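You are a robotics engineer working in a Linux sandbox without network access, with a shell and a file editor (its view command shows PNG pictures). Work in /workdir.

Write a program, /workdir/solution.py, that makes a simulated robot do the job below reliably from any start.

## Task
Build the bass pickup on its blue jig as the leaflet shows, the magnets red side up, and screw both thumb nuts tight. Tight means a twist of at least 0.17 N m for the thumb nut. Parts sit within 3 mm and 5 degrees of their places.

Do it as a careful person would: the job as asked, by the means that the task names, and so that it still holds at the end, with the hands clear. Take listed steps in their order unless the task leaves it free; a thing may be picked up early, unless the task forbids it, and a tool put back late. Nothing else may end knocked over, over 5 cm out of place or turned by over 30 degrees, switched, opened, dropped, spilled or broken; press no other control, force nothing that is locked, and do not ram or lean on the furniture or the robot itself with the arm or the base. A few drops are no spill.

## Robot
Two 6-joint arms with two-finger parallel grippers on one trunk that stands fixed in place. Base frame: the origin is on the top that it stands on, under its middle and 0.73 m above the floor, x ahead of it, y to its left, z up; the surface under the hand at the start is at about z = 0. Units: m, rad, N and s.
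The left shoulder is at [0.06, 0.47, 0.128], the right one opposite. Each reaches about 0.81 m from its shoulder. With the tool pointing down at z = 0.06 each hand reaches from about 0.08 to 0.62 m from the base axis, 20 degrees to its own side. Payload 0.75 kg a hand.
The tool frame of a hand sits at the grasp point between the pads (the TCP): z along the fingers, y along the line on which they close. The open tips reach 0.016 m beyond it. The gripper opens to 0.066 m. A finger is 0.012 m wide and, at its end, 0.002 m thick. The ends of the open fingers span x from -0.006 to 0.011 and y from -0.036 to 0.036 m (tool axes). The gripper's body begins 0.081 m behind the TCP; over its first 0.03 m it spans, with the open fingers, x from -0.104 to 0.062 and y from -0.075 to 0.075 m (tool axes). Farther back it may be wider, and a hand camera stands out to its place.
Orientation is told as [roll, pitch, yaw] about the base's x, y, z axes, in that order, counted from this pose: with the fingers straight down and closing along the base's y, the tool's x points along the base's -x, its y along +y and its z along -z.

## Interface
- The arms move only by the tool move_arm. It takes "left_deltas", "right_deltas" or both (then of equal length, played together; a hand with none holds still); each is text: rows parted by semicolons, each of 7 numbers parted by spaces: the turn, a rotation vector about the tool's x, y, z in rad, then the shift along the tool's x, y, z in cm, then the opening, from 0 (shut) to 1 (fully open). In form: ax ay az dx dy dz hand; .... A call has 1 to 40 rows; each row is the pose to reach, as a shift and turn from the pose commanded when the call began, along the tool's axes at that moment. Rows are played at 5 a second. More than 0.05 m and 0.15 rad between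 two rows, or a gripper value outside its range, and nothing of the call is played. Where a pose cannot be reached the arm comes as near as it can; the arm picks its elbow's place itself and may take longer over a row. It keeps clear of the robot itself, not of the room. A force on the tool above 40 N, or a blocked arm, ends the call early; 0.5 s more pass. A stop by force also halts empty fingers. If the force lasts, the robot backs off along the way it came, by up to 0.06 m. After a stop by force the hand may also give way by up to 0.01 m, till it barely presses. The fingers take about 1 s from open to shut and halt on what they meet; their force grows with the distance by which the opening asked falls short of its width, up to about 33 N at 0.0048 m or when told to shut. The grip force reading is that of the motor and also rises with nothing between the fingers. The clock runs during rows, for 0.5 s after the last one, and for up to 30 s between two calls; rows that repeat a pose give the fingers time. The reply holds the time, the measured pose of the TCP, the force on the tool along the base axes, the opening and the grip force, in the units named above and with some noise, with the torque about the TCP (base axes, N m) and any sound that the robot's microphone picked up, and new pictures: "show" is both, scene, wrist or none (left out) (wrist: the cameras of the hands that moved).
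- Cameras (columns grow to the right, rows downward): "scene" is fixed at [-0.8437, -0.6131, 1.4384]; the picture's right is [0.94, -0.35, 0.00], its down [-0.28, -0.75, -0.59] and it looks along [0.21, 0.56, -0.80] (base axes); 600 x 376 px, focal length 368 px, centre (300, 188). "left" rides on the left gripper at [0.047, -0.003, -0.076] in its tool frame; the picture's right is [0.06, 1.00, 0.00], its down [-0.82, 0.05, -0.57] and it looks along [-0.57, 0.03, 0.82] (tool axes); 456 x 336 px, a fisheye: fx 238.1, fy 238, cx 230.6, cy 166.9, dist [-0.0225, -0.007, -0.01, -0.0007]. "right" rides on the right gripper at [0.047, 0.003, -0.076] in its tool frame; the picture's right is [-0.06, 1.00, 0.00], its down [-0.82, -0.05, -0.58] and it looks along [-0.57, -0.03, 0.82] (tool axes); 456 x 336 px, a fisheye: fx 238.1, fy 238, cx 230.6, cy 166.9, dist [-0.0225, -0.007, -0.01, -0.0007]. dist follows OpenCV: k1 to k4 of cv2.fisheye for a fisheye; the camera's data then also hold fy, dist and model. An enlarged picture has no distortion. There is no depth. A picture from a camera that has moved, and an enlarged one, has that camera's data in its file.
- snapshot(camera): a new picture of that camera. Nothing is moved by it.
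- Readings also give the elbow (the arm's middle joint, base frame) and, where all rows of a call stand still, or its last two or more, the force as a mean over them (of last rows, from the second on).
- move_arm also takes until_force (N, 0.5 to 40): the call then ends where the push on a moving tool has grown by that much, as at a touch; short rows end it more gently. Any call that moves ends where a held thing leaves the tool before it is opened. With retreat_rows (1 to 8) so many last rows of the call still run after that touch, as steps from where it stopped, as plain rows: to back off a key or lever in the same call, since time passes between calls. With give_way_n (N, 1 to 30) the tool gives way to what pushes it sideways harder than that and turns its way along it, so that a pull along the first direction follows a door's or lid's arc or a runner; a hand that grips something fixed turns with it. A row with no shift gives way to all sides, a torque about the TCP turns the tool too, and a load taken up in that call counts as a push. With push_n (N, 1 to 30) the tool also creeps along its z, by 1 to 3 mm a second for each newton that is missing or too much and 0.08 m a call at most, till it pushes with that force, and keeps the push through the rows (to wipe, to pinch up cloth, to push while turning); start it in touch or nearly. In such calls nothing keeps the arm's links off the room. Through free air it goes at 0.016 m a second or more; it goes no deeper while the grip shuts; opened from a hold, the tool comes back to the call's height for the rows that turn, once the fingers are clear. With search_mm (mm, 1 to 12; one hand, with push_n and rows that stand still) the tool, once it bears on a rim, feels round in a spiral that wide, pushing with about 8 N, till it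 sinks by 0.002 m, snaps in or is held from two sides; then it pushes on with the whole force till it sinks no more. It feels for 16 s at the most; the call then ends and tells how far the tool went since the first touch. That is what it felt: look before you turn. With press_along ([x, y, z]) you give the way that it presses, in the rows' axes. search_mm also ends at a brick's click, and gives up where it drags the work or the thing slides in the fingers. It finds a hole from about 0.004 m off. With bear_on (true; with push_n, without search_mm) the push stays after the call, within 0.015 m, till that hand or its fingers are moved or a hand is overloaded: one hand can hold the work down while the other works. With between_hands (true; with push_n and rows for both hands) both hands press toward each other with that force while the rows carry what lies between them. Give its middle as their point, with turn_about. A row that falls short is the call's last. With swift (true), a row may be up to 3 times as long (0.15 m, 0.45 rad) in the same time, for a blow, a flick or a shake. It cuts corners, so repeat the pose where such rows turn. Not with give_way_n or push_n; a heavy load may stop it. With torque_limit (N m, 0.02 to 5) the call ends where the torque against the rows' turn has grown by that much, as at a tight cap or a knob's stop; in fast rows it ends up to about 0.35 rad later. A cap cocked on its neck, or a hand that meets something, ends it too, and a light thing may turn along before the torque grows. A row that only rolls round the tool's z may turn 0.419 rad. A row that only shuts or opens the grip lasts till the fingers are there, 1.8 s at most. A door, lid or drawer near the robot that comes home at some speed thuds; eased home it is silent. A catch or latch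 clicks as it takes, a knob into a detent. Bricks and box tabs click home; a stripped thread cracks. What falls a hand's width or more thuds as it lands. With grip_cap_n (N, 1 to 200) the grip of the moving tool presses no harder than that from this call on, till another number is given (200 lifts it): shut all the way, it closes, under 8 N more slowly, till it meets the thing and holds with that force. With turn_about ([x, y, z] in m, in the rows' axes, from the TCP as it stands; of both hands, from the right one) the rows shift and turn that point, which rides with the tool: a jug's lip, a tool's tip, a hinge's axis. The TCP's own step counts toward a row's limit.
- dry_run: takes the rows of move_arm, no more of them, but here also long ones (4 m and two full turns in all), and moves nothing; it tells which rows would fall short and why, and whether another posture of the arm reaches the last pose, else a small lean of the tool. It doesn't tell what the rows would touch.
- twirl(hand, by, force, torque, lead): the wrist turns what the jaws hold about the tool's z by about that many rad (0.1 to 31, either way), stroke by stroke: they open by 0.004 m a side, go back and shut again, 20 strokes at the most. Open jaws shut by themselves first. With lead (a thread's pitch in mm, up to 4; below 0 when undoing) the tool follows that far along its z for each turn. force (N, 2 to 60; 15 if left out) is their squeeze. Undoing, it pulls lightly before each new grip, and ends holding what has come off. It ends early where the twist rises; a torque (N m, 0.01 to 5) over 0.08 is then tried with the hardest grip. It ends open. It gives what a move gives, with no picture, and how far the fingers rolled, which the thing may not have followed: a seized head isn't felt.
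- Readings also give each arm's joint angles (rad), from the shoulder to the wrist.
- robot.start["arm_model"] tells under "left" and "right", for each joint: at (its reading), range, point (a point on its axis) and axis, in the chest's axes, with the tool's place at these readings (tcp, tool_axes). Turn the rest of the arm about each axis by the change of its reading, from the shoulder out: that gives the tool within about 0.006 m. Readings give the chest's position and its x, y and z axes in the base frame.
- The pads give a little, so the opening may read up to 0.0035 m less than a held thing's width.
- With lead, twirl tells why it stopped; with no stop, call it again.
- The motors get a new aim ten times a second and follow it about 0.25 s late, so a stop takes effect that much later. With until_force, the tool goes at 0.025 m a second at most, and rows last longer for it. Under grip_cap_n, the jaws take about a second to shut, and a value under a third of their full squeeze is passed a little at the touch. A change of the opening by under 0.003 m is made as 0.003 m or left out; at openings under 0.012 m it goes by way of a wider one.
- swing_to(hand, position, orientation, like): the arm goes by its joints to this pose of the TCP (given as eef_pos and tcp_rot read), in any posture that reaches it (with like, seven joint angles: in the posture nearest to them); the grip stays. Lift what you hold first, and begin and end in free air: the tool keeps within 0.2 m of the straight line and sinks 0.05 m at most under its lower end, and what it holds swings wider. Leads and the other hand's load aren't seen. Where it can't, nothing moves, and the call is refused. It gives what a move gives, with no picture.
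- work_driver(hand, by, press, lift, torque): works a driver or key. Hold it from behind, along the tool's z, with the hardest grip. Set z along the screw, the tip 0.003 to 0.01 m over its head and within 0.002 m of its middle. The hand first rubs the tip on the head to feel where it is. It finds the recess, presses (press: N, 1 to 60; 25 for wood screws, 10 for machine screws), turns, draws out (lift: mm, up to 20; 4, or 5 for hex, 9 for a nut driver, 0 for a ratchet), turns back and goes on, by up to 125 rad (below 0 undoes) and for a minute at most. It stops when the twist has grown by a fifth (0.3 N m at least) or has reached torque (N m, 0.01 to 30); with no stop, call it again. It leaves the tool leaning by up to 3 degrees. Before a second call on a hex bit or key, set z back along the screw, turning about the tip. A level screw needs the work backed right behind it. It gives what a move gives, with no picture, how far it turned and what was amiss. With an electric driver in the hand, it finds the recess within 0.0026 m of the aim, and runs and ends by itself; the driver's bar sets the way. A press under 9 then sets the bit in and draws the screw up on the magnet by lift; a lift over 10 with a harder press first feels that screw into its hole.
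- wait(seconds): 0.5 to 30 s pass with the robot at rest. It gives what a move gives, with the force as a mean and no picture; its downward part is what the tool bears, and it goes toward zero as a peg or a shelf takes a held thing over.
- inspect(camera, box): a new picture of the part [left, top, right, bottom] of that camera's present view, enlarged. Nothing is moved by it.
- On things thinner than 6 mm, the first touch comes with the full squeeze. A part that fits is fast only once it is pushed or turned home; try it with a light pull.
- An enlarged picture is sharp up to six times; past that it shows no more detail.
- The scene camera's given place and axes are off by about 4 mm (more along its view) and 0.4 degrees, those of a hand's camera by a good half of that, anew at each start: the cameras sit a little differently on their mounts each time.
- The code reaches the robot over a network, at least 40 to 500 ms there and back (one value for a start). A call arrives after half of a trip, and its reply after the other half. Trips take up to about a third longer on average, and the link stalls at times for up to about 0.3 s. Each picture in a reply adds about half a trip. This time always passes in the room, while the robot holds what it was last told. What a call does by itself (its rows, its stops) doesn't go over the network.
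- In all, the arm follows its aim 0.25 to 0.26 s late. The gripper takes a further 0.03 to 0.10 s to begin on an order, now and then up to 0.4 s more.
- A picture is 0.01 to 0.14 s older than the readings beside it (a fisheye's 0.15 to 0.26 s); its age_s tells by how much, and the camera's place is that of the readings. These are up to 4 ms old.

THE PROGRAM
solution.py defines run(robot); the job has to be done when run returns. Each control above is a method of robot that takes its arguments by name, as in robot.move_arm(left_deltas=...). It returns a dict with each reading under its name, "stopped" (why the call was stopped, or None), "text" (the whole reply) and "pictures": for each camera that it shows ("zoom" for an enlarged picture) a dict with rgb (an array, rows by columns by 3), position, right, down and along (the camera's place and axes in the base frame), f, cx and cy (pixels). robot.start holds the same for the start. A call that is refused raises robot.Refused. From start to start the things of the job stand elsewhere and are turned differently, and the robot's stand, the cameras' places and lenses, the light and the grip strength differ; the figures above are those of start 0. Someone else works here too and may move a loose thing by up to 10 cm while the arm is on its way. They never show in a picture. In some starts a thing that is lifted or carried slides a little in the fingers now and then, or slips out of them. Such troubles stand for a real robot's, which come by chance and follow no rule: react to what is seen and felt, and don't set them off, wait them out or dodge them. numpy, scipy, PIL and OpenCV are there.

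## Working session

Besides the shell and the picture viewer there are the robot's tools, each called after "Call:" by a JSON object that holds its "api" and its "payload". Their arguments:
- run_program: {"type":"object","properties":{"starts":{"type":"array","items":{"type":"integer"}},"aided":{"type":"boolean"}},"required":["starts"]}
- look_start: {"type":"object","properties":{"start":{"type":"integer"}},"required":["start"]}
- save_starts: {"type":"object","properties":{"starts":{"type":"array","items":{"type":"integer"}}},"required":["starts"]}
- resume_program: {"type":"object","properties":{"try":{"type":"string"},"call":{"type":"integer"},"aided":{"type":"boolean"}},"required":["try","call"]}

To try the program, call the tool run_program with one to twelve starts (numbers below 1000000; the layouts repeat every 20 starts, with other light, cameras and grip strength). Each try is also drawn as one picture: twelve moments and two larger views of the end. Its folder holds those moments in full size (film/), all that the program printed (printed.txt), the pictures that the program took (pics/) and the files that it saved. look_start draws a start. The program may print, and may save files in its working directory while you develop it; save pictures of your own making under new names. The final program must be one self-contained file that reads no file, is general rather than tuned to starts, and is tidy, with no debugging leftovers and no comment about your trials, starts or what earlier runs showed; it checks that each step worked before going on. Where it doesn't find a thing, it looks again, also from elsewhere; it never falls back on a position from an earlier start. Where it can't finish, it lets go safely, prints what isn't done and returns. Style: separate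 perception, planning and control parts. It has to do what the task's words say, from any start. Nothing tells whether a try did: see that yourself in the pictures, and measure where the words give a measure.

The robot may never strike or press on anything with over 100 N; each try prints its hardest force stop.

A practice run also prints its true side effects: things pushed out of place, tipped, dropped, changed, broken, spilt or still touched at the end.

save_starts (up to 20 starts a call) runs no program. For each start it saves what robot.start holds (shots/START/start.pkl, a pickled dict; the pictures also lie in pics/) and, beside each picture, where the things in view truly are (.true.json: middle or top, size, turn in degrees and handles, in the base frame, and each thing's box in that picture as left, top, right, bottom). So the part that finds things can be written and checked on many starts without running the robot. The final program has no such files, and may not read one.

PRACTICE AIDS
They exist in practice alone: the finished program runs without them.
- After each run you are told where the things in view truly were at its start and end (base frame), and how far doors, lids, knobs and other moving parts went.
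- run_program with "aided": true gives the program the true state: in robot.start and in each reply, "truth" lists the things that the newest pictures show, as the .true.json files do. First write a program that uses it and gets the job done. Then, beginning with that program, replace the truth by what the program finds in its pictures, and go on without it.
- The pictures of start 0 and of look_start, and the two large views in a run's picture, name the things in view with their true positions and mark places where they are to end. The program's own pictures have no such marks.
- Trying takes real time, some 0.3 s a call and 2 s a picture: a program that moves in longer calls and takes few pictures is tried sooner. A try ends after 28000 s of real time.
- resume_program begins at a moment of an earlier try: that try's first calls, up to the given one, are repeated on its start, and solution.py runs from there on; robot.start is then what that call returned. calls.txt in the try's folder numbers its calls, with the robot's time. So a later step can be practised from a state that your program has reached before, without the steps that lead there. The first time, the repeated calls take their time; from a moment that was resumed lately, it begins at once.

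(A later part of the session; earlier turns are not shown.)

Call:
{"api": "run_program", "payload": {"starts": [61,66,64,65,68,69,74,79,60,62,67,70], "aided": false}}

```text
start 61: the program ran to its end; ended at 1864 s after 944 calls; force stops 0; side effects: none; picture: runs/026_start61/film.png
truly, at the start (base frame, m): baseplate middle [0.23, 0.24, 0.021], turned -90.0 degrees; spacer frame middle [0.315, 0.24, 0.024], turned -90.0 degrees; bar magnet middle [0.388, 0.275, 0.023], turned -90.0 degrees; bar magnet middle [0.388, 0.205, 0.023], turned -90.0 degrees; wound coil middle [0.172, -0.109, 0.017], turned 161.0 degrees; wound coil middle [0.274, -0.17, 0.025], turned -90.0 degrees; pole piece middle [0.384, 0.105, 0.025], turned -54.0 degrees; pole piece middle [0.16, -0.163, 0.013], turned -49.0 degrees; pole piece middle [0.275, -0.247, 0.025], turned 171.0 degrees; pole piece middle [0.157, -0.238, 0.005], turned 88.0 degrees; pole piece middle [0.398, -0.28, 0.025], turned -69.0 degrees; pole piece middle [0.422, 0.108, 0.025], turned 178.0 degrees; pole piece middle [0.467, -0.307, 0.025], turned 66.0 degrees; pole piece middle [0.305, -0.165, 0.025], turned -85.0 degrees; pickup cover middle [0.443, -0.017, 0.02], turned 75.0 degrees; thumb nut middle [0.136, -0.02, 0.013], turned -67.0 degrees
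truly, at the end (base frame, m): baseplate middle [0.32, 0.036, 0.041], turned -90.0 degrees; spacer frame middle [0.32, 0.035, 0.046], turned 90.0 degrees; bar magnet middle [0.32, 0.016, 0.046], turned 90.0 degrees; bar magnet middle [0.32, 0.055, 0.046], turned -90.0 degrees; wound coil middle [0.332, 0.035, 0.055], turned 90.0 degrees; wound coil middle [0.308, 0.035, 0.055], turned 90.0 degrees; pole piece middle [0.308, 0.044, 0.055], turned -6.0 degrees; pole piece middle [0.332, 0.063, 0.055], turned -146.0 degrees; pole piece middle [0.308, 0.063, 0.055], turned -102.0 degrees; pole piece middle [0.308, 0.006, 0.055], turned -89.0 degrees; pole piece middle [0.332, 0.025, 0.055], turned -34.0 degrees; pole piece middle [0.308, 0.025, 0.055], turned 169.0 degrees; pole piece middle [0.331, 0.006, 0.055], turned -60.0 degrees; pole piece middle [0.332, 0.044, 0.055], turned 60.0 degrees; pickup cover middle [0.32, 0.034, 0.059], turned 90.0 degrees; thumb nut middle [0.32, 0.095, 0.066], turned -77.0 degrees

start 66: the program ran to its end; ended at 1791 s after 814 calls; force stops 0; side effects: none; picture: runs/026_start66/film.png
truly, at the start (base frame, m): baseplate middle [0.23, 0.24, 0.021], turned -90.0 degrees; spacer frame middle [0.315, 0.24, 0.024], turned -90.0 degrees; bar magnet middle [0.388, 0.275, 0.023], turned -90.0 degrees; bar magnet middle [0.388, 0.205, 0.023], turned -90.0 degrees; wound coil middle [0.181, -0.132, 0.018], turned -171.0 degrees; wound coil middle [0.266, -0.126, 0.024], turned -94.0 degrees; pole piece middle [0.454, -0.118, 0.025], turned 144.0 degrees; pole piece middle [0.442, -0.149, 0.025], turned -78.0 degrees; pole piece middle [0.269, -0.291, 0.025], turned 133.0 degrees; pole piece middle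 [0.348, -0.296, 0.025], turned -165.0 degrees; pole piece middle [0.484, -0.177, 0.025], turned -75.0 degrees; pole piece middle [0.435, -0.272, 0.025], turned 134.0 degrees; pole piece middle [0.474, -0.273, 0.025], turned 135.0 degrees; pole piece middle [0.307, -0.086, 0.025], turned -51.0 degrees; pickup cover middle [0.435, 0.015, 0.02], turned 102.0 degrees; thumb nut middle [0.156, 0.104, 0.01], turned 94.0 degrees
truly, at the end (base frame, m): baseplate middle [0.32, 0.035, 0.041], turned -90.0 degrees; spacer frame middle [0.32, 0.036, 0.046], turned -90.0 degrees; bar magnet middle [0.32, 0.016, 0.046], turned 90.0 degrees; bar magnet middle [0.32, 0.055, 0.046], turned 90.0 degrees; wound coil middle [0.332, 0.035, 0.056], turned 90.0 degrees; wound coil middle [0.309, 0.035, 0.056], turned 90.0 degrees; pole piece middle [0.332, 0.025, 0.055], turned 146.0 degrees; pole piece middle [0.331, 0.063, 0.055], turned -56.0 degrees; pole piece middle [0.331, 0.044, 0.055], turned 9.0 degrees; pole piece middle [0.308, 0.044, 0.055], turned -124.0 degrees; pole piece middle [0.331, 0.006, 0.055], turned 11.0 degrees; pole piece middle [0.308, 0.063, 0.055], turned 124.0 degrees; pickup cover middle [0.319, 0.034, 0.059], turned 90.0 degrees; thumb nut middle [0.32, 0.095, 0.066], turned 111.0 degrees; thumb nut middle [0.32, -0.025, 0.066], turned 35.0 degrees; teal t-shirt middle [0.29, -0.456, 0.035], its own corners (two of the hem, then the upper outer ends) [[0.285, -0.537, 0.002], [0.267, -0.461, 0.001], [0.388, -0.44, 0.001], [0.217, -0.517, 0.003]], the middle of its top edge [0.343, -0.364, 0.002], 17% lying open

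start 64: the program ran to its end; ended at 1553 s after 835 calls; force stops 0; side effects: none; picture: runs/026_start64/film.png
truly, at the start (base frame, m): baseplate middle [0.23, 0.24, 0.021], turned -90.0 degrees; spacer frame middle [0.315, 0.24, 0.024], turned -90.0 degrees; bar magnet middle [0.388, 0.275, 0.023], turned -90.0 degrees; bar magnet middle [0.388, 0.205, 0.023], turned -90.0 degrees; wound coil middle [0.169, -0.118, 0.017], turned -31.0 degrees; wound coil middle [0.304, -0.091, 0.022], turned 25.0 degrees; pole piece middle [0.183, -0.178, 0.025], turned 173.0 degrees; pole piece middle [0.48, -0.079, 0.025], turned -21.0 degrees; pole piece middle [0.207, -0.27, 0.025], turned 167.0 degrees; pole piece middle [0.262, -0.253, 0.025], turned 4.0 degrees; pole piece middle [0.446, 0.224, 0.025], turned 148.0 degrees; pole piece middle [0.43, -0.076, 0.025], turned 50.0 degrees; pole piece middle [0.235, -0.152, 0.025], turned -21.0 degrees; pickup cover middle [0.428, 0.035, 0.02], turned -90.0 degrees; thumb nut middle [0.245, -0.008, 0.025], turned -168.0 degrees; thumb nut middle [0.143, 0.002, 0.013], turned -21.0 degrees
truly, at the end (base frame, m): baseplate middle [0.32, 0.035, 0.041], turned -90.0 degrees; spacer frame middle [0.32, 0.034, 0.046], turned 90.0 degrees; bar magnet middle [0.32, 0.015, 0.046], turned 90.0 degrees; bar magnet middle [0.32, 0.054, 0.046], turned -90.0 degrees; wound coil middle [0.332, 0.035, 0.056], turned -90.0 degrees; wound coil middle [0.309, 0.035, 0.056], turned -90.0 degrees; pole piece middle [0.331, 0.063, 0.055], turned 11.0 degrees; pole piece middle [0.309, 0.063, 0.055], turned -11.0 degrees; pole piece middle [0.309, 0.044, 0.055], turned -84.0 degrees; pole piece middle [0.309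, 0.025, 0.055], turned -56.0 degrees; pole piece middle [0.331, 0.025, 0.055], turned -79.0 degrees; pole piece middle [0.331, 0.044, 0.055], turned 79.0 degrees; pickup cover middle [0.32, 0.036, 0.059], turned 90.0 degrees; thumb nut middle [0.32, -0.025, 0.066], turned 148.0 degrees; thumb nut middle [0.32, 0.095, 0.068], turned 146.0 degrees; teal t-shirt middle [0.29, -0.456, 0.035], its own corners (two of the hem, then the upper outer ends) [[0.285, -0.537, 0.002], [0.267, -0.461, 0.001], [0.388, -0.44, 0.001], [0.217, -0.517, 0.003]], the middle of its top edge [0.343, -0.364, 0.002], 17% lying open
Not finished: a thumb nut could not be shown to be tight

start 65: the program ran to its end; ended at 1403 s after 729 calls; force stops 0; side effects: none; picture: runs/026_start65/film.png
truly, at the start (base frame, m): baseplate middle [0.23, 0.24, 0.021], turned -90.0 degrees; spacer frame middle [0.315, 0.24, 0.024], turned -90.0 degrees; bar magnet middle [0.388, 0.275, 0.023], turned -90.0 degrees; bar magnet middle [0.388, 0.205, 0.023], turned -90.0 degrees; wound coil middle [0.267, -0.168, 0.025], turned -132.0 degrees; wound coil middle [0.467, -0.222, 0.021], turned 95.0 degrees; pole piece middle [0.265, 0.146, 0.025], turned -55.0 degrees; pole piece middle [0.43, -0.244, 0.025], turned 30.0 degrees; pole piece middle [0.314, -0.233, 0.025], turned -13.0 degrees; pole piece middle [0.179, -0.205, 0.025], turned -115.0 degrees; pole piece middle [0.439, -0.117, 0.025], turned -172.0 degrees; pole piece middle [0.354, -0.335, 0.025], turned -169.0 degrees; pole piece middle [0.194, -0.179, 0.025], turned 78.0 degrees; pole piece middle [0.162, -0.099, 0.013], turned 172.0 degrees; pickup cover middle [0.447, 0.081, 0.02], turned -104.0 degrees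; thumb nut middle [0.196, 0.029, 0.025], turned -156.0 degrees
truly, at the end (base frame, m): baseplate middle [0.32, 0.035, 0.041], turned -90.0 degrees; spacer frame middle [0.32, 0.035, 0.046], turned 90.0 degrees; bar magnet middle [0.32, 0.055, 0.046], turned -90.0 degrees; bar magnet middle [0.32, 0.016, 0.046], turned 90.0 degrees; wound coil middle [0.331, 0.035, 0.056], turned -90.0 degrees; wound coil middle [0.308, 0.035, 0.056], turned -90.0 degrees; pole piece middle [0.308, 0.044, 0.055], turned -103.0 degrees; pole piece middle [0.332, 0.006, 0.055], turned -79.0 degrees; pole piece middle [0.331, 0.025, 0.055], turned 78.0 degrees; pole piece middle [0.308, 0.063, 0.055], turned -169.0 degrees; pole piece middle [0.308, 0.006, 0.055], turned -124.0 degrees; pole piece middle [0.308, 0.025, 0.055], turned 169.0 degrees; pole piece middle [0.331, 0.044, 0.055], turned -11.0 degrees; pole piece middle [0.331, 0.063, 0.055], turned 23.0 degrees; pickup cover middle [0.32, 0.034, 0.059], turned 90.0 degrees; thumb nut middle [0.32, 0.095, 0.066], turned -38.0 degrees

start 68: the program ran to its end; ended at 1297 s after 683 calls; force stops 0; side effects: none; picture: runs/026_start68/film.png
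truly, at the start (base frame, m): baseplate middle [0.23, 0.24, 0.021], turned -90.0 degrees; spacer frame middle [0.315, 0.24, 0.024], turned -90.0 degrees; bar magnet middle [0.388, 0.275, 0.023], turned -90.0 degrees; bar magnet middle [0.388, 0.205, 0.023], turned -90.0 degrees; wound coil middle [0.178, -0.117, 0.018], turned -65.0 degrees; wound coil middle [0.431, -0.178, 0.021], turned -81.0 degrees; pole piece middle [0.377, -0.315, 0.025], turned -148.0 degrees; pole piece middle [0.437, -0.252, 0.025], turned -139.0 degrees; pole piece middle [0.263, -0.216, 0.025], turned 77.0 degrees; pole piece middle [0.319, -0.205, 0.025], turned -32.0 degrees; pole piece middle [0.279, -0.102, 0.025], turned -125.0 degrees; pole piece middle [0.416, 0.144, 0.025], turned 62.0 degrees; pole piece middle [0.463, -0.303, 0.025], turned 91.0 degrees; pole piece middle [0.43, -0.28, 0.025], turned -178.0 degrees; pickup cover middle [0.433, -0.039, 0.02], turned -94.0 degrees; thumb nut middle [0.238, 0.113, 0.025], turned 88.0 degrees
truly, at the end (base frame, m): baseplate middle [0.32, 0.035, 0.041], turned -90.0 degrees; spacer frame middle [0.32, 0.036, 0.046], turned 90.0 degrees; bar magnet middle [0.32, 0.016, 0.046], turned 90.0 degrees; bar magnet middle [0.32, 0.055, 0.046], turned -90.0 degrees; wound coil middle [0.331, 0.035, 0.056], turned -91.0 degrees; wound coil middle [0.308, 0.035, 0.056], turned 89.0 degrees; pole piece middle [0.308, 0.045, 0.055], turned -40.0 degrees; pole piece middle [0.331, 0.007, 0.055], turned 8.0 degrees; pole piece middle [0.332, 0.064, 0.055], turned -79.0 degrees; pole piece middle [0.332, 0.045, 0.055], turned -124.0 degrees; pole piece middle [0.308, 0.064, 0.055], turned 11.0 degrees; pole piece middle [0.332, 0.026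, 0.055], turned 33.0 degrees; pole piece middle [0.308, 0.007, 0.055], turned 127.0 degrees; pole piece middle [0.308, 0.026, 0.055], turned -153.0 degrees; pickup cover middle [0.32, 0.034, 0.059], turned -91.0 degrees; thumb nut middle [0.32, -0.025, 0.066], turned 115.0 degrees

start 69: the program ran to its end; ended at 1720 s after 993 calls; force stops 0; side effects: none; picture: runs/026_start69/film.png
truly, at the start (base frame, m): baseplate middle [0.23, 0.24, 0.021], turned -90.0 degrees; spacer frame middle [0.315, 0.24, 0.024], turned -90.0 degrees; bar magnet middle [0.388, 0.275, 0.023], turned -90.0 degrees; bar magnet middle [0.388, 0.205, 0.023], turned -90.0 degrees; wound coil middle [0.184, -0.155, 0.02], turned -4.0 degrees; wound coil middle [0.274, -0.17, 0.025], turned -90.0 degrees; pole piece middle [0.441, -0.141, 0.025], turned -51.0 degrees; pole piece middle [0.405, -0.305, 0.025], turned 158.0 degrees; pole piece middle [0.233, -0.196, 0.025], turned -158.0 degrees; pole piece middle [0.33, -0.289, 0.025], turned -115.0 degrees; pole piece middle [0.302, -0.08, 0.025], turned -13.0 degrees; pole piece middle [0.482, 0.144, 0.025], turned 139.0 degrees; pole piece middle [0.49, -0.159, 0.025], turned -179.0 degrees; pole piece middle [0.444, 0.091, 0.025], turned -169.0 degrees; pickup cover middle [0.446, -0.014, 0.02], turned -77.0 degrees; thumb nut middle [0.248, -0.037, 0.025], turned -4.0 degrees
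truly, at the end (base frame, m): baseplate middle [0.32, 0.035, 0.041], turned 90.0 degrees; spacer frame middle [0.32, 0.036, 0.046], turned -90.0 degrees; bar magnet middle [0.32, 0.055, 0.046], turned -90.0 degrees; bar magnet middle [0.32, 0.016, 0.046], turned -90.0 degrees; wound coil middle [0.332, 0.035, 0.056], turned -90.0 degrees; wound coil middle [0.308, 0.035, 0.056], turned -90.0 degrees; pole piece middle [0.331, 0.026, 0.055], turned 11.0 degrees; pole piece middle [0.308, 0.045, 0.055], turned -34.0 degrees; pole piece middle [0.332, 0.064, 0.055], turned -56.0 degrees; pole piece middle [0.332, 0.045, 0.055], turned 98.0 degrees; pole piece middle [0.308, 0.064, 0.055], turned -169.0 degrees; pole piece middle [0.331, 0.007, 0.055], turned 130.0 degrees; pole piece middle [0.308, 0.007, 0.055], turned -39.0 degrees; pole piece middle [0.308, 0.026, 0.055], turned -44.0 degrees; pickup cover middle [0.32, 0.034, 0.059], turned -90.0 degrees; thumb nut middle [0.32, -0.025, 0.066], turned -28.0 degrees
Not finished: a thumb nut could not be shown to be tight

start 74: the program ran to its end; ended at 1596 s after 762 calls; force stops 0; side effects: none; picture: runs/026_start74/film.png
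truly, at the start (base frame, m): baseplate middle [0.23, 0.29, 0.021], turned -90.0 degrees; spacer frame middle [0.315, 0.29, 0.024], turned -90.0 degrees; bar magnet middle [0.388, 0.325, 0.023], turned -90.0 degrees; bar magnet middle [0.388, 0.255, 0.023], turned -90.0 degrees; wound coil middle [0.442, -0.054, 0.021], turned 78.0 degrees; wound coil middle [0.446, -0.239, 0.021], turned -91.0 degrees; pole piece middle [0.384, 0.023, 0.025], turned 17.0 degrees; pole piece middle [0.421, -0.174, 0.025], turned -26.0 degrees; pole piece middle [0.219, -0.206, 0.025], turned -40.0 degrees; pole piece middle [0.176, -0.152, 0.025], turned -18.0 degrees; pole piece middle [0.257, -0.041, 0.025], turned 29.0 degrees; pole piece middle [0.418, -0.14, 0.025], turned -84.0 degrees; pole piece middle [0.305, -0.023, 0.025], turned -48.0 degrees; pole piece middle [0.306, -0.109, 0.025], turned -43.0 degrees; pickup cover middle [0.436, 0.153, 0.02], turned -85.0 degrees; thumb nut middle [0.138, 0.177, 0.013], turned -63.0 degrees
truly, at the end (base frame, m): baseplate middle [0.32, 0.085, 0.041], turned 90.0 degrees; spacer frame middle [0.32, 0.086, 0.046], turned 90.0 degrees; bar magnet middle [0.32, 0.105, 0.046], turned -90.0 degrees; bar magnet middle [0.32, 0.066, 0.046], turned 90.0 degrees; wound coil middle [0.332, 0.085, 0.056], turned 90.0 degrees; wound coil middle [0.309, 0.085, 0.056], turned 90.0 degrees; pole piece middle [0.309, 0.075, 0.055], turned 56.0 degrees; pole piece middle [0.309, 0.056, 0.055], turned -34.0 degrees; pole piece middle [0.332, 0.094, 0.055], turned 101.0 degrees; pole piece middle [0.332, 0.056, 0.055], turned -79.0 degrees; pole piece middle [0.308, 0.094, 0.055], turned 82.0 degrees; pole piece middle [0.332, 0.075, 0.055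], turned -139.0 degrees; pickup cover middle [0.32, 0.084, 0.059], turned 90.0 degrees; thumb nut middle [0.32, 0.145, 0.066], turned 131.0 degrees; thumb nut middle [0.32, 0.025, 0.066], turned 156.0 degrees; teal t-shirt middle [0.29, -0.406, 0.035], its own corners (two of the hem, then the upper outer ends) [[0.285, -0.487, 0.002], [0.267, -0.411, 0.001], [0.388, -0.39, 0.001], [0.217, -0.467, 0.003]], the middle of its top edge [0.343, -0.314, 0.002], 17% lying open

start 79: the program ran to its end; ended at 1325 s after 742 calls; force stops 0; side effects: none; picture: runs/026_start79/film.png
truly, at the start (base frame, m): baseplate middle [0.23, 0.24, 0.021], turned -90.0 degrees; spacer frame middle [0.315, 0.24, 0.024], turned -90.0 degrees; bar magnet middle [0.388, 0.275, 0.023], turned -90.0 degrees; bar magnet middle [0.388, 0.205, 0.023], turned -90.0 degrees; wound coil middle [0.395, -0.1, 0.026], turned 158.0 degrees; wound coil middle [0.465, -0.282, 0.021], turned 61.0 degrees; pole piece middle [0.428, -0.215, 0.025], turned -28.0 degrees; pole piece middle [0.21, -0.266, 0.025], turned 129.0 degrees; pole piece middle [0.276, -0.292, 0.025], turned 126.0 degrees; pole piece middle [0.358, -0.274, 0.025], turned -147.0 degrees; pole piece middle [0.453, 0.156, 0.025], turned 93.0 degrees; pole piece middle [0.456, -0.145, 0.025], turned -15.0 degrees; pole piece middle [0.222, -0.139, 0.025], turned 147.0 degrees; pickup cover middle [0.428, 0.035, 0.02], turned -90.0 degrees; thumb nut middle [0.145, 0.138, 0.013], turned -119.0 degrees; thumb nut middle [0.204, 0.005, 0.025], turned -123.0 degrees
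truly, at the end (base frame, m): baseplate middle [0.32, 0.035, 0.041], turned -90.0 degrees; spacer frame middle [0.32, 0.036, 0.046], turned 90.0 degrees; bar magnet middle [0.32, 0.055, 0.046], turned -90.0 degrees; bar magnet middle [0.32, 0.016, 0.046], turned 90.0 degrees; wound coil middle [0.332, 0.035, 0.056], turned -90.0 degrees; wound coil middle [0.309, 0.035, 0.056], turned -90.0 degrees; pole piece middle [0.309, 0.007, 0.055], turned -71.0 degrees; pole piece middle [0.332, 0.026, 0.055], turned 64.0 degrees; pole piece middle [0.309, 0.045, 0.055], turned -38.0 degrees; pole piece middle [0.309, 0.026, 0.055], turned 11.0 degrees; pole piece middle [0.332, 0.007, 0.055], turned -42.0 degrees; pole piece middle [0.309, 0.064, 0.055], turned 101.0 degrees; pickup cover middle [0.32, 0.034, 0.059], turned -90.0 degrees; thumb nut middle [0.32, -0.025, 0.066], turned 108.0 degrees; thumb nut middle [0.32, 0.095, 0.066], turned -168.0 degrees; teal t-shirt middle [0.29, -0.456, 0.035], its own corners (two of the hem, then the upper outer ends) [[0.285, -0.537, 0.002], [0.267, -0.461, 0.001], [0.388, -0.44, 0.001], [0.217, -0.517, 0.003]], the middle of its top edge [0.343, -0.364, 0.002], 17% lying open

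start 60: the program ran to its end; ended at 1398 s after 769 calls; force stops 0; side effects: none; picture: runs/026_start60/film.png
truly, at the start (base frame, m): baseplate middle [0.23, 0.24, 0.021], turned -90.0 degrees; spacer frame middle [0.315, 0.24, 0.024], turned -90.0 degrees; bar magnet middle [0.388, 0.275, 0.023], turned -90.0 degrees; bar magnet middle [0.388, 0.205, 0.023], turned -90.0 degrees; wound coil middle [0.166, -0.162, 0.015], turned -98.0 degrees; wound coil middle [0.429, -0.203, 0.021], turned -92.0 degrees; pole piece middle [0.384, -0.043, 0.025], turned 57.0 degrees; pole piece middle [0.465, -0.234, 0.025], turned -45.0 degrees; pole piece middle [0.234, -0.257, 0.025], turned 106.0 degrees; pole piece middle [0.316, -0.244, 0.025], turned 46.0 degrees; pole piece middle [0.438, -0.102, 0.025], turned -175.0 degrees; pole piece middle [0.431, -0.139, 0.025], turned 178.0 degrees; pole piece middle [0.219, -0.128, 0.025], turned -166.0 degrees; pole piece middle [0.379, -0.271, 0.025], turned -151.0 degrees; pickup cover middle [0.428, 0.035, 0.02], turned -90.0 degrees; thumb nut middle [0.132, -0.059, 0.013], turned -101.0 degrees
truly, at the end (base frame, m): baseplate middle [0.32, 0.035, 0.041], turned -90.0 degrees; spacer frame middle [0.32, 0.036, 0.046], turned 90.0 degrees; bar magnet middle [0.319, 0.016, 0.046], turned 90.0 degrees; bar magnet middle [0.32, 0.055, 0.046], turned 90.0 degrees; wound coil middle [0.331, 0.035, 0.056], turned 90.0 degrees; wound coil middle [0.308, 0.035, 0.056], turned 90.0 degrees; pole piece middle [0.331, 0.025, 0.055], turned 169.0 degrees; pole piece middle [0.308, 0.064, 0.055], turned -11.0 degrees; pole piece middle [0.332, 0.044, 0.055], turned -34.0 degrees; pole piece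 middle [0.331, 0.064, 0.055], turned 37.0 degrees; pole piece middle [0.308, 0.045, 0.055], turned -54.0 degrees; pickup cover middle [0.32, 0.034, 0.059], turned -90.0 degrees; thumb nut middle [0.32, -0.025, 0.066], turned 70.0 degrees; thumb nut middle [0.32, 0.095, 0.066], turned -122.0 degrees; teal t-shirt middle [0.29, -0.456, 0.035], its own corners (two of the hem, then the upper outer ends) [[0.285, -0.537, 0.002], [0.267, -0.461, 0.001], [0.388, -0.44, 0.001], [0.217, -0.517, 0.003]], the middle of its top edge [0.343, -0.364, 0.002], 17% lying open; yellow plug middle [0.284, -0.646, 0.006], turned -15.0 degrees

start 62: the program ran to its end; ended at 1390 s after 745 calls; force stops 0; side effects: none; picture: runs/026_start62/film.png
truly, at the start (base frame, m): baseplate middle [0.23, 0.24, 0.021], turned -90.0 degrees; spacer frame middle [0.315, 0.24, 0.024], turned -90.0 degrees; bar magnet middle [0.388, 0.275, 0.023], turned -90.0 degrees; bar magnet middle [0.388, 0.205, 0.023], turned -90.0 degrees; wound coil middle [0.154, -0.126, 0.011], turned 98.0 degrees; wound coil middle [0.274, -0.17, 0.025], turned -90.0 degrees; pole piece middle [0.43, -0.237, 0.025], turned 38.0 degrees; pole piece middle [0.395, 0.006, 0.025], turned 110.0 degrees; pole piece middle [0.244, -0.21, 0.025], turned -23.0 degrees; pole piece middle [0.337, -0.29, 0.025], turned -120.0 degrees; pole piece middle [0.475, -0.249, 0.025], turned -26.0 degrees; pole piece middle [0.478, -0.019, 0.025], turned -90.0 degrees; pole piece middle [0.418, -0.036, 0.025], turned -97.0 degrees; pole piece middle [0.439, -0.105, 0.025], turned 106.0 degrees; pickup cover middle [0.375, 0.357, 0.02], turned -176.0 degrees; thumb nut middle [0.228, -0.027, 0.025],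 turned -38.0 degrees
truly, at the end (base frame, m): baseplate middle [0.32, 0.036, 0.041], turned -90.0 degrees; spacer frame middle [0.32, 0.036, 0.046], turned 90.0 degrees; bar magnet middle [0.32, 0.055, 0.046], turned -90.0 degrees; bar magnet middle [0.32, 0.016, 0.046], turned 90.0 degrees; wound coil middle [0.332, 0.035, 0.056], turned -90.0 degrees; wound coil middle [0.309, 0.035, 0.056], turned 90.0 degrees; pole piece middle [0.332, 0.025, 0.055], turned 108.0 degrees; pole piece middle [0.332, 0.044, 0.055], turned 95.0 degrees; pole piece middle [0.332, 0.063, 0.055], turned 154.0 degrees; pole piece middle [0.309, 0.064, 0.055], turned -129.0 degrees; pole piece middle [0.332, 0.006, 0.055], turned 47.0 degrees; pole piece middle [0.309, 0.007, 0.055], turned -34.0 degrees; pole piece middle [0.309, 0.045, 0.055], turned -97.0 degrees; pole piece middle [0.309, 0.026, 0.055], turned -133.0 degrees; pickup cover middle [0.32, 0.034, 0.059], turned -90.0 degrees; thumb nut middle [0.32, -0.025, 0.066], turned -51.0 degrees

start 67: the program ran to its end; ended at 1846 s after 791 calls; force stops 0; side effects: none; picture: runs/026_start67/film.png
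truly, at the start (base frame, m): baseplate middle [0.23, 0.29, 0.021], turned -90.0 degrees; spacer frame middle [0.315, 0.29, 0.024], turned -90.0 degrees; bar magnet middle [0.388, 0.325, 0.023], turned -90.0 degrees; bar magnet middle [0.388, 0.255, 0.023], turned -90.0 degrees; wound coil middle [0.452, -0.069, 0.023], turned 175.0 degrees; wound coil middle [0.353, -0.231, 0.021], turned -4.0 degrees; pole piece middle [0.39, 0.175, 0.025], turned -138.0 degrees; pole piece middle [0.454, -0.119, 0.025], turned 130.0 degrees; pole piece middle [0.202, -0.146, 0.025], turned 126.0 degrees; pole piece middle [0.282, -0.218, 0.025], turned 176.0 degrees; pole piece middle [0.484, -0.211, 0.025], turned -169.0 degrees; pole piece middle [0.345, -0.022, 0.025], turned 0.0 degrees; pole piece middle [0.403, -0.269, 0.025], turned 139.0 degrees; pole piece middle [0.496, -0.156, 0.025], turned 174.0 degrees; pickup cover middle [0.462, 0.07, 0.02], turned 82.0 degrees; thumb nut middle [0.191, 0.117, 0.025], turned -113.0 degrees
truly, at the end (base frame, m): baseplate middle [0.32, 0.085, 0.041], turned -90.0 degrees; spacer frame middle [0.32, 0.086, 0.046], turned 90.0 degrees; bar magnet middle [0.32, 0.105, 0.046], turned 90.0 degrees; bar magnet middle [0.32, 0.066, 0.046], turned 90.0 degrees; wound coil middle [0.308, 0.085, 0.056], turned -91.0 degrees; wound coil middle [0.331, 0.085, 0.056], turned -91.0 degrees; pole piece middle [0.308, 0.094, 0.055], turned 49.0 degrees; pole piece middle [0.308, 0.075, 0.055], turned 167.0 degrees; pole piece middle [0.331, 0.056, 0.055], turned -144.0 degrees; pole piece middle [0.332, 0.094, 0.055], turned 132.0 degrees; pole piece middle [0.332, 0.075, 0.055], turned -124.0 degrees; pickup cover middle [0.32, 0.084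, 0.059], turned -91.0 degrees; thumb nut middle [0.32, 0.145, 0.066], turned 148.0 degrees; thumb nut middle [0.32, 0.025, 0.066], turned -119.0 degrees; teal t-shirt middle [0.29, -0.406, 0.035], its own corners (two of the hem, then the upper outer ends) [[0.285, -0.487, 0.002], [0.267, -0.411, 0.001], [0.388, -0.39, 0.001], [0.217, -0.467, 0.003]], the middle of its top edge [0.343, -0.314, 0.002], 17% lying open; yellow plug middle [0.284, -0.596, 0.006], turned -15.0 degrees

start 70: the program ran to its end; ended at 1414 s after 717 calls; force stops 0; side effects: none; picture: runs/026_start70/film.png
truly, at the start (base frame, m): baseplate middle [0.23, 0.24, 0.021], turned -90.0 degrees; spacer frame middle [0.315, 0.24, 0.024], turned -90.0 degrees; bar magnet middle [0.388, 0.275, 0.023], turned -90.0 degrees; bar magnet middle [0.388, 0.205, 0.023], turned -90.0 degrees; wound coil middle [0.441, -0.294, 0.021], turned -6.0 degrees; wound coil middle [0.436, -0.081, 0.021], turned -113.0 degrees; pole piece middle [0.49, 0.173, 0.025], turned -97.0 degrees; pole piece middle [0.199, -0.228, 0.025], turned -145.0 degrees; pole piece middle [0.331, -0.303, 0.025], turned -74.0 degrees; pole piece middle [0.373, -0.327, 0.025], turned -124.0 degrees; pole piece middle [0.466, 0.141, 0.025], turned -144.0 degrees; pole piece middle [0.221, -0.12, 0.025], turned -73.0 degrees; pole piece middle [0.286, -0.087, 0.025], turned -92.0 degrees; pickup cover middle [0.412, 0.096, 0.02], turned 90.0 degrees; thumb nut middle [0.242, 0.092, 0.025], turned 169.0 degrees; thumb nut middle [0.243, -0.03, 0.025], turned 31.0 degrees
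truly, at the end (base frame, m): baseplate middle [0.32, 0.035, 0.041], turned -90.0 degrees; spacer frame middle [0.32, 0.036, 0.046], turned 90.0 degrees; bar magnet middle [0.32, 0.016, 0.046], turned 90.0 degrees; bar magnet middle [0.32, 0.055, 0.046], turned -90.0 degrees; wound coil middle [0.309, 0.035, 0.056], turned 90.0 degrees; wound coil middle [0.332, 0.035, 0.056], turned 90.0 degrees; pole piece middle [0.309, 0.006, 0.055], turned 153.0 degrees; pole piece middle [0.332, 0.025, 0.055], turned 164.0 degrees; pole piece middle [0.309, 0.025, 0.055], turned -169.0 degrees; pole piece middle [0.309, 0.063, 0.055], turned -174.0 degrees; pole piece middle [0.332, 0.044, 0.055], turned -169.0 degrees; pickup cover middle [0.32, 0.034, 0.059], turned -90.0 degrees; thumb nut middle [0.32, -0.025, 0.066], turned 143.0 degrees; thumb nut middle [0.32, 0.095, 0.066], turned 79.0 degrees; teal t-shirt middle [0.29, -0.456, 0.035], its own corners (two of the hem, then the upper outer ends) [[0.285, -0.537, 0.002], [0.267, -0.461, 0.001], [0.388, -0.44, 0.001], [0.217, -0.517, 0.003]], the middle of its top edge [0.343, -0.364, 0.002], 17% lying open; yellow plug middle [0.284, -0.646, 0.006], turned -15.0 degrees
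```

```bash
cd /workdir; for s in 64 69; do echo == $s; awk '/MOVE thumb nut/{p=1} p' runs/026_start$s/dev.txt | grep -v -E "settle|stack|held|eased" | cut -c1-170; done
```

```text
== 64
[484 997s] MOVE thumb nut 15 [143.6 1.4 13.0] (left SPOT cost 1.16 lean 18.00 18.00 open 37.60 drop 0.00 [231.5 51.3 44.3])
[487 1004s]   sight thumb nut 0.74 48 [0.3 -0.3 -1.1 0.0 -0.0 0.1]
[490 1010s]   gripped 22.90 26.30 [-0.5 0.8 0.2 -1.4 -3.6 2.4]
[497 1024s]   set down [230.5 44.4 36.8] [231.5 44.0 38.0]
[500 1029s] === STATE 15 real 2293
[500 1029s] MOVE thumb nut 15 [230.5 44.5 25.0] (left seat cost 0.08 lean 0.00 0.00 open 37.60 drop 0.00 [321.8 91.9 87.0])
[504 1042s]   sight thumb nut 0.72 70 [-0.6 -0.6 -0.1 -0.1 0.3 -0.1]
[509 1051s]   gripped 22.60 25.60 [0.6 0.3 -0.6 -5.5 -0.2 2.8]
[515 1061s]   in 9.74 5.50 1.01
[516 1063s]   in 5.77 5.50 1.00
[516 1063s]   in 5.77 5.50 1.00
[520 1069s]   nut 0.69 74 [0.0 0.0 -0.2] in tool [0.9 0.8 9.6]
[528 1084s]   nut 0.59 74 [-0.0 0.3 -1.7] in tool [0.3 -0.3 9.2]
[535 1101s]   nut 0.66 74 [0.1 -0.2 -0.7] in tool [0.6 -1.0 8.6]
[538 1109s]    STOP row 16 (left hand): the torque grew by the amount asked ()
[543 1114s]   nut 0.69 76 [-0.4 0.1 0.1] in tool [0.8 0.2 8.0]
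[546 1120s]   TWIST 0.24 False -51.03 0.23 25.40 ()
[551 1124s]   nut 0.63 76 [0.3 0.1 0.0] in tool [1.8 1.0 8.4]
[557 1134s]   TWIST 0.24 False -51.13 0.10 26.40 ()
[562 1139s]   nut 0.62 74 [0.1 -0.2 -0.5] in tool [2.2 1.3 9.1]
[565 1144s]   TWIST 0.24 False -51.02 0.10 25.80 ()
[570 1149s]   nut 0.64 76 [-0.2 0.4 1.1] in tool [2.5 1.5 6.6]
[575 1157s]   TWIST 0.24 False -50.79 0.04 26.50 ()
[580 1162s]   nut 0.64 74 [-0.3 0.0 -0.1] in tool [0.7 0.4 8.0]
[583 1167s]   TWIST 0.22 False -50.87 0.07 26.00 ()
[588 1172s]   nut 0.67 75 [0.2 -0.5 -1.5] in tool [0.9 2.1 9.6]
[593 1179s]   TWIST 0.21 False -50.73 0.05 26.10 ()
[598 1184s]   nut 0.59 74 [-0.1 0.2 0.3] in tool [1.8 1.4 8.4]
[603 1192s]   TWIST 0.20 False -50.82 0.03 26.40 ()
[608 1197s]   nut 0.60 74 [-0.4 0.1 0.6] in tool [1.6 1.5 7.9]
[611 1202s]   TWIST 0.19 False -50.97 0.07 25.70 ()
[615 1207s] === STATE 16 real 2744
[615 1207s] MOVE thumb nut 16 [246.2 -8.5 25.0] (right seat cost 0.01 lean 0.00 0.00 open 37.60 drop 0.00 [321.3 -27.2 87.0])
[618 1216s]   sight thumb nut 0.66 70 [0.7 -0.9 -2.1 -0.5 -0.5 -0.1]
[626 1230s]   gripped 22.60 26.00 [0.1 0.0 0.6 -2.1 7.6 4.4]
[635 1244s]   in 8.28 5.50 0.81
[636 1246s]   in 5.59 5.50 0.32
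[636 1246s]   in 5.59 5.50 0.32
[640 1252s]   nut 0.65 74 [0.1 -0.2 0.5] in tool [0.1 -0.2 6.6]
[648 1269s]   nut 0.69 74 [-0.0 0.3 -0.6] in tool [0.8 0.1 8.6]
[654 1283s]   nut 0.61 72 [-0.1 -0.2 -1.4] in tool [1.6 -0.2 9.5]
[664 1302s]   nut 0.68 74 [0.3 0.2 -0.3] in tool [2.5 -0.9 6.9]
[672 1318s]   nut 0.66 74 [-0.2 0.2 -0.9] in tool [0.5 -0.1 8.4]
[678 1332s]   nut 0.61 72 [0.2 -0.8 -1.5] in tool [0.5 0.3 9.9]
[685 1348s]   nut 0.70 74 [-0.2 0.5 -0.3] in tool [-0.0 -0.3 8.1]
[687 1353s]    STOP row 11 (right hand): the torque grew by the amount asked ()
[692 1358s]   nut 0.60 72 [-0.3 -0.0 -1.4] in tool [-0.2 -0.3 9.5]
[696 1365s]   TWIST 0.24 False 50.85 0.12 25.90 ()
[701 1370s]   nut 0.65 72 [-0.1 -0.6 0.8] in tool [2.0 3.6 7.7]
[704 1376s]   TWIST 0.24 False 50.83 0.09 25.70 ()
[709 1381s]   nut 0.60 71 [0.3 -0.1 -0.1] in tool [1.4 3.5 7.8]
[712 1386s]   TWIST 0.24 False 50.79 0.20 25.80 ()
[717 1391s]   nut 0.60 71 [-0.1 -0.0 -0.2] in tool [0.9 2.3 7.9]
[721 1398s]   TWIST 0.24 False 51.21 0.07 25.90 ()
[726 1402s]   nut 0.60 71 [0.1 0.4 0.1] in tool [0.3 1.6 9.3]
[729 1408s]   TWIST 0.22 False 50.83 0.07 26.20 ()
[734 1413s]   nut 0.68 71 [-0.1 -0.3 0.2] in tool [0.6 2.6 7.9]
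[737 1418s]   TWIST 0.21 False 50.99 0.03 25.90 ()
[742 1423s]   nut 0.64 69 [-0.1 0.1 -0.5] in tool [-0.2 2.5 9.1]
[746 1430s]   TWIST 0.20 False 50.99 0.24 26.00 ()
[751 1434s]   nut 0.61 70 [0.2 0.1 0.6] in tool [1.0 3.1 8.2]
[755 1441s]    STOP row 3 (right hand): the torque grew by the amount asked ()
[755 1441s]   TWIST 0.19 True 17.95 -0.06 25.40 ()
[759 1446s] === STATE 17 real 3865
[765 1460s]   nut 0.65 69 [0.6 -0.4 -1.7] in tool [-0.6 0.4 35.5]
[768 1465s]   nut 0.68 74 [0.3 -0.3 0.1] in tool [2.0 0.7 7.5]
[770 1468s]   TWIST 0.24 False -50.91 0.05 26.40 ()
[775 1473s]   nut 0.72 73 [-0.6 0.4 0.7] in tool [1.2 1.1 7.1]
[778 1478s]   TWIST 0.24 False -50.92 0.09 26.10 ()
[783 1483s]   nut 0.69 73 [0.2 -0.0 -0.3] in tool [1.0 2.1 7.8]
[786 1488s]   TWIST 0.24 False -50.95 0.05 25.90 ()
[791 1493s]   nut 0.65 74 [0.1 -0.3 -0.7] in tool [0.9 1.6 9.0]
[794 1498s]   TWIST 0.24 False -50.81 0.07 26.20 ()
[799 1503s]   nut 0.65 74 [-0.1 0.0 -0.0] in tool [1.5 2.9 8.8]
[802 1508s]   TWIST 0.22 False -51.27 0.09 26.20 ()
[807 1513s]   nut 0.69 75 [0.1 0.2 -0.0] in tool [1.5 2.7 9.4]
[812 1521s]   TWIST 0.21 False -50.88 0.08 25.70 ()
[817 1526s]   nut 0.66 75 [-0.3 -0.3 0.2] in tool [1.2 2.1 7.7]
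[821 1532s]   TWIST 0.20 False -50.79 0.07 26.50 ()
[826 1537s]   nut 0.62 77 [0.4 0.4 -0.7] in tool [0.5 1.8 8.8]
[830 1544s]   TWIST 0.19 False -50.43 0.07 25.80 ()
[834 1549s] FAILURE a thumb nut could not be shown to be tight
[835 1553s] real 4497 s, cpu 169 s, 301 MB
== 69
[522 1016s] MOVE thumb nut 15 [181.8 37.3 25.0] (left SPOT cost 0.55 lean 9.00 9.00 open 37.60 drop 0.00 [235.6 49.6 46.4])
[525 1026s]   sight thumb nut 0.56 82 [0.0 0.3 -0.9 -1.0 0.2 -0.0]
[530 1034s]   gripped 22.80 20.80 [-0.8 0.6 0.5 2.1 -2.5 7.1]
[536 1044s]   set down [236.6 50.2 39.7] [236.3 50.9 38.0]
[539 1049s] === STATE 15 real 2227
[539 1049s] MOVE thumb nut 15 [236.6 50.2 25.0] (left seat cost 0.10 lean 0.00 0.00 open 37.60 drop 0.00 [325.0 102.8 87.0])
[542 1052s]   sight thumb nut 0.71 70 [-0.5 -0.7 -2.2 -0.0 0.4 0.0]
[550 1065s]   gripped 22.80 20.70 [-0.1 -0.1 0.8 1.2 -1.9 5.6]
[557 1078s]   in 8.12 5.50 0.42
[558 1080s]   in 4.63 5.50 0.78
[558 1080s]   in 4.63 5.50 0.78
[562 1086s]   nut 0.61 78 [0.7 -0.1 0.2] in tool [0.8 -0.8 6.3]
[572 1104s]   nut 0.63 79 [0.1 -0.2 -1.2] in tool [0.2 0.7 8.5]
[578 1120s]   nut 0.57 79 [0.0 0.3 -0.6] in tool [-0.1 0.5 8.8]
[584 1131s]   nut 0.63 78 [-0.3 0.6 -1.7] in tool [-0.1 0.4 10.6]
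[591 1146s]   nut 0.62 79 [-0.0 -0.3 -0.5] in tool [0.6 0.7 8.6]
[597 1160s]   nut 0.65 73 [0.2 -0.0 -0.9] in tool [1.1 0.4 9.4]
[606 1176s]   nut 0.68 73 [-0.1 0.1 -0.3] in tool [1.4 0.0 8.8]
[612 1187s]    STOP row 13 (left hand): the torque grew by the amount asked ()
[617 1192s]   nut 0.66 73 [0.1 0.7 -0.8] in tool [0.4 0.8 8.6]
[623 1202s]   TWIST 0.24 False -50.60 0.16 20.80 ()
[628 1207s]   nut 0.67 73 [0.2 -0.4 -0.2] in tool [1.9 3.6 7.1]
[632 1214s]   TWIST 0.24 False -50.88 0.17 20.80 ()
[637 1219s]   nut 0.62 72 [-0.6 0.4 0.8] in tool [2.4 3.0 7.7]
[640 1224s]   TWIST 0.24 False -50.60 0.18 21.60 ()
[645 1228s]   nut 0.62 72 [-0.4 0.3 0.0] in tool [3.4 3.8 9.2]
[648 1233s]   TWIST 0.24 False -51.13 0.12 21.10 ()
[653 1238s]   nut 0.61 72 [0.7 -0.6 -1.2] in tool [1.3 2.2 9.8]
[658 1246s]   TWIST 0.22 False -51.00 0.12 21.70 ()
[663 1251s]   nut 0.58 73 [-0.6 -0.1 1.3] in tool [2.0 2.3 8.1]
[666 1256s]   TWIST 0.21 False -50.96 0.10 21.30 ()
[671 1261s]   nut 0.60 71 [-0.1 -0.1 0.3] in tool [1.4 1.5 8.6]
[674 1266s]   TWIST 0.20 False -51.26 0.14 21.10 ()
[679 1271s]   nut 0.59 72 [0.2 -0.3 -0.5] in tool [1.5 2.0 9.8]
[685 1280s]   TWIST 0.19 False -51.07 0.09 21.30 ()
[689 1285s] === STATE 16 real 3181
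[689 1285s] MOVE thumb nut 16 [254.6 -30.9 25.0] (right seat cost 0.02 lean 0.00 0.00 open 37.60 drop 0.00 [325.9 -19.1 87.0])
[692 1293s]   sight thumb nut 0.66 73 [-0.2 -0.4 -1.3 0.5 0.3 0.0]
[699 1304s]   gripped 23.20 20.80 [-1.3 -0.3 -0.7 0.3 -3.4 0.6]
[710 1321s]   in 8.14 5.50 0.65
[711 1323s]   in 3.36 5.50 1.00
[711 1323s]   in 3.36 5.50 1.00
[715 1327s]   nut 0.64 79 [-0.3 -0.0 0.2] in tool [-3.4 0.4 5.9]
[723 1343s]   nut 0.68 78 [0.2 0.3 -0.6] in tool [0.4 0.3 8.0]
[729 1356s]   nut 0.56 78 [-0.5 -0.0 -1.2] in tool [0.4 0.5 8.9]
[735 1368s]   nut 0.62 78 [0.5 0.4 0.0] in tool [-0.7 0.8 9.7]
[742 1382s]   nut 0.63 78 [-0.3 -0.2 -1.7] in tool [0.5 -0.6 10.2]
[752 1401s]   nut 0.70 78 [0.1 -0.1 -0.7] in tool [-1.2 0.5 9.3]
[760 1416s]   nut 0.63 78 [-0.1 0.0 -0.8] in tool [-0.9 0.3 8.9]
[765 1426s]    STOP row 13 (right hand): the torque grew by the amount asked ()
[770 1430s]   nut 0.66 73 [0.1 -0.1 -1.6] in tool [-0.9 -1.6 10.6]
[775 1439s]   TWIST 0.24 False 50.97 0.15 21.60 ()
[780 1444s]   nut 0.62 74 [0.1 -0.8 0.8] in tool [1.1 2.9 7.8]
[783 1450s]   TWIST 0.24 False 50.93 0.14 20.80 ()
[788 1454s]   nut 0.63 75 [-0.4 0.0 -0.1] in tool [1.1 2.1 8.4]
[792 1461s]   TWIST 0.24 False 50.39 0.24 20.70 ()
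[797 1465s]   nut 0.60 74 [0.2 0.2 -0.7] in tool [1.5 2.4 10.2]
[801 1472s]   TWIST 0.24 False 50.73 0.13 20.70 ()
[806 1476s]   nut 0.64 75 [-0.4 -0.3 0.6] in tool [2.0 3.5 7.2]
[810 1482s]   TWIST 0.22 False 50.66 0.17 20.70 ()
[815 1487s]   nut 0.58 79 [0.7 -0.2 1.1] in tool [1.2 1.2 6.4]
[819 1493s]   TWIST 0.21 False 50.64 0.18 21.00 ()
[824 1498s]   nut 0.62 73 [-0.1 0.6 -1.3] in tool [0.2 0.0 8.8]
[827 1502s]   TWIST 0.20 False 51.09 0.06 21.30 ()
[832 1506s]   nut 0.69 74 [0.0 0.3 0.1] in tool [0.6 2.3 9.2]
[835 1511s]   TWIST 0.19 False 50.98 0.16 21.20 ()
[839 1517s] === STATE 17 real 4306
[845 1527s]   nut 0.62 69 [0.6 0.3 -1.4] in tool [2.1 0.5 37.1]
[848 1532s]   nut 0.54 72 [-0.0 0.2 0.1] in tool [2.1 1.3 6.4]
[852 1539s]   TWIST 0.24 False -50.60 0.17 21.20 ()
[857 1544s]   nut 0.59 72 [0.0 -0.5 0.4] in tool [1.5 1.9 7.1]
[860 1549s]   TWIST 0.24 False -51.09 0.10 20.90 ()
[865 1554s]   nut 0.60 72 [0.1 0.8 -0.4] in tool [1.2 2.8 8.2]
[868 1559s]   TWIST 0.24 False -50.73 0.14 21.30 ()
[873 1563s]   nut 0.68 73 [0.1 -0.4 -0.2] in tool [0.5 1.8 9.3]
[877 1570s]   TWIST 0.24 False -50.45 0.13 21.00 ()
[882 1574s]   nut 0.64 72 [-0.5 0.4 0.1] in tool [0.2 2.4 8.3]
[885 1580s]   TWIST 0.22 False -50.94 0.13 21.00 ()
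[890 1584s]   nut 0.71 74 [0.3 -0.4 0.5] in tool [0.7 1.9 8.0]
[893 1589s]   TWIST 0.21 False -50.64 0.19 21.10 ()
[898 1593s]   nut 0.66 74 [-0.0 -0.6 1.0] in tool [1.9 2.7 7.7]
[903 1601s]   TWIST 0.20 False -51.02 0.19 21.50 ()
[908 1605s]   nut 0.67 73 [0.1 0.1 -0.3] in tool [2.7 4.5 8.2]
[912 1612s]   TWIST 0.19 False -51.13 0.20 20.90 ()
[922 1628s]   nut 0.70 70 [-0.2 -0.0 -0.0] in tool [2.6 -3.7 35.4]
[925 1632s]   nut 0.66 73 [0.3 -0.4 -0.0] in tool [4.0 -0.5 6.3]
[928 1637s]   TWIST 0.24 False 50.88 0.15 20.90 ()
[933 1641s]   nut 0.64 72 [-0.1 0.0 -0.0] in tool [0.9 0.9 7.5]
[936 1647s]   TWIST 0.24 False 50.85 0.14 20.90 ()
[941 1651s]   nut 0.72 73 [0.2 0.1 0.9] in tool [1.3 1.4 7.2]
[944 1656s]   TWIST 0.24 False 50.92 0.14 20.80 ()
[949 1661s]   nut 0.64 77 [0.2 -0.3 0.1] in tool [0.9 1.3 7.9]
[952 1666s]   TWIST 0.24 False 50.92 0.09 20.70 ()
[957 1671s]   nut 0.71 72 [-0.2 0.7 -0.4] in tool [1.1 0.9 9.5]
[963 1680s]   TWIST 0.22 False 50.54 0.11 21.50 ()
[968 1685s]   nut 0.72 72 [-0.2 -0.4 -0.4] in tool [1.5 2.8 8.5]
[972 1691s]   TWIST 0.21 False 50.61 0.19 20.90 ()
[977 1695s]   nut 0.67 77 [0.4 0.2 0.9] in tool [1.4 2.1 8.7]
[980 1700s]   TWIST 0.20 False 50.77 0.13 20.80 ()
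[985 1705s]   nut 0.68 72 [0.1 0.3 -0.2] in tool [0.5 0.4 9.0]
[988 1709s]   TWIST 0.19 False 50.92 0.16 21.10 ()
[992 1715s] FAILURE a thumb nut could not be shown to be tight
[993 1720s] real 4800 s, cpu 208 s, 275 MB
```

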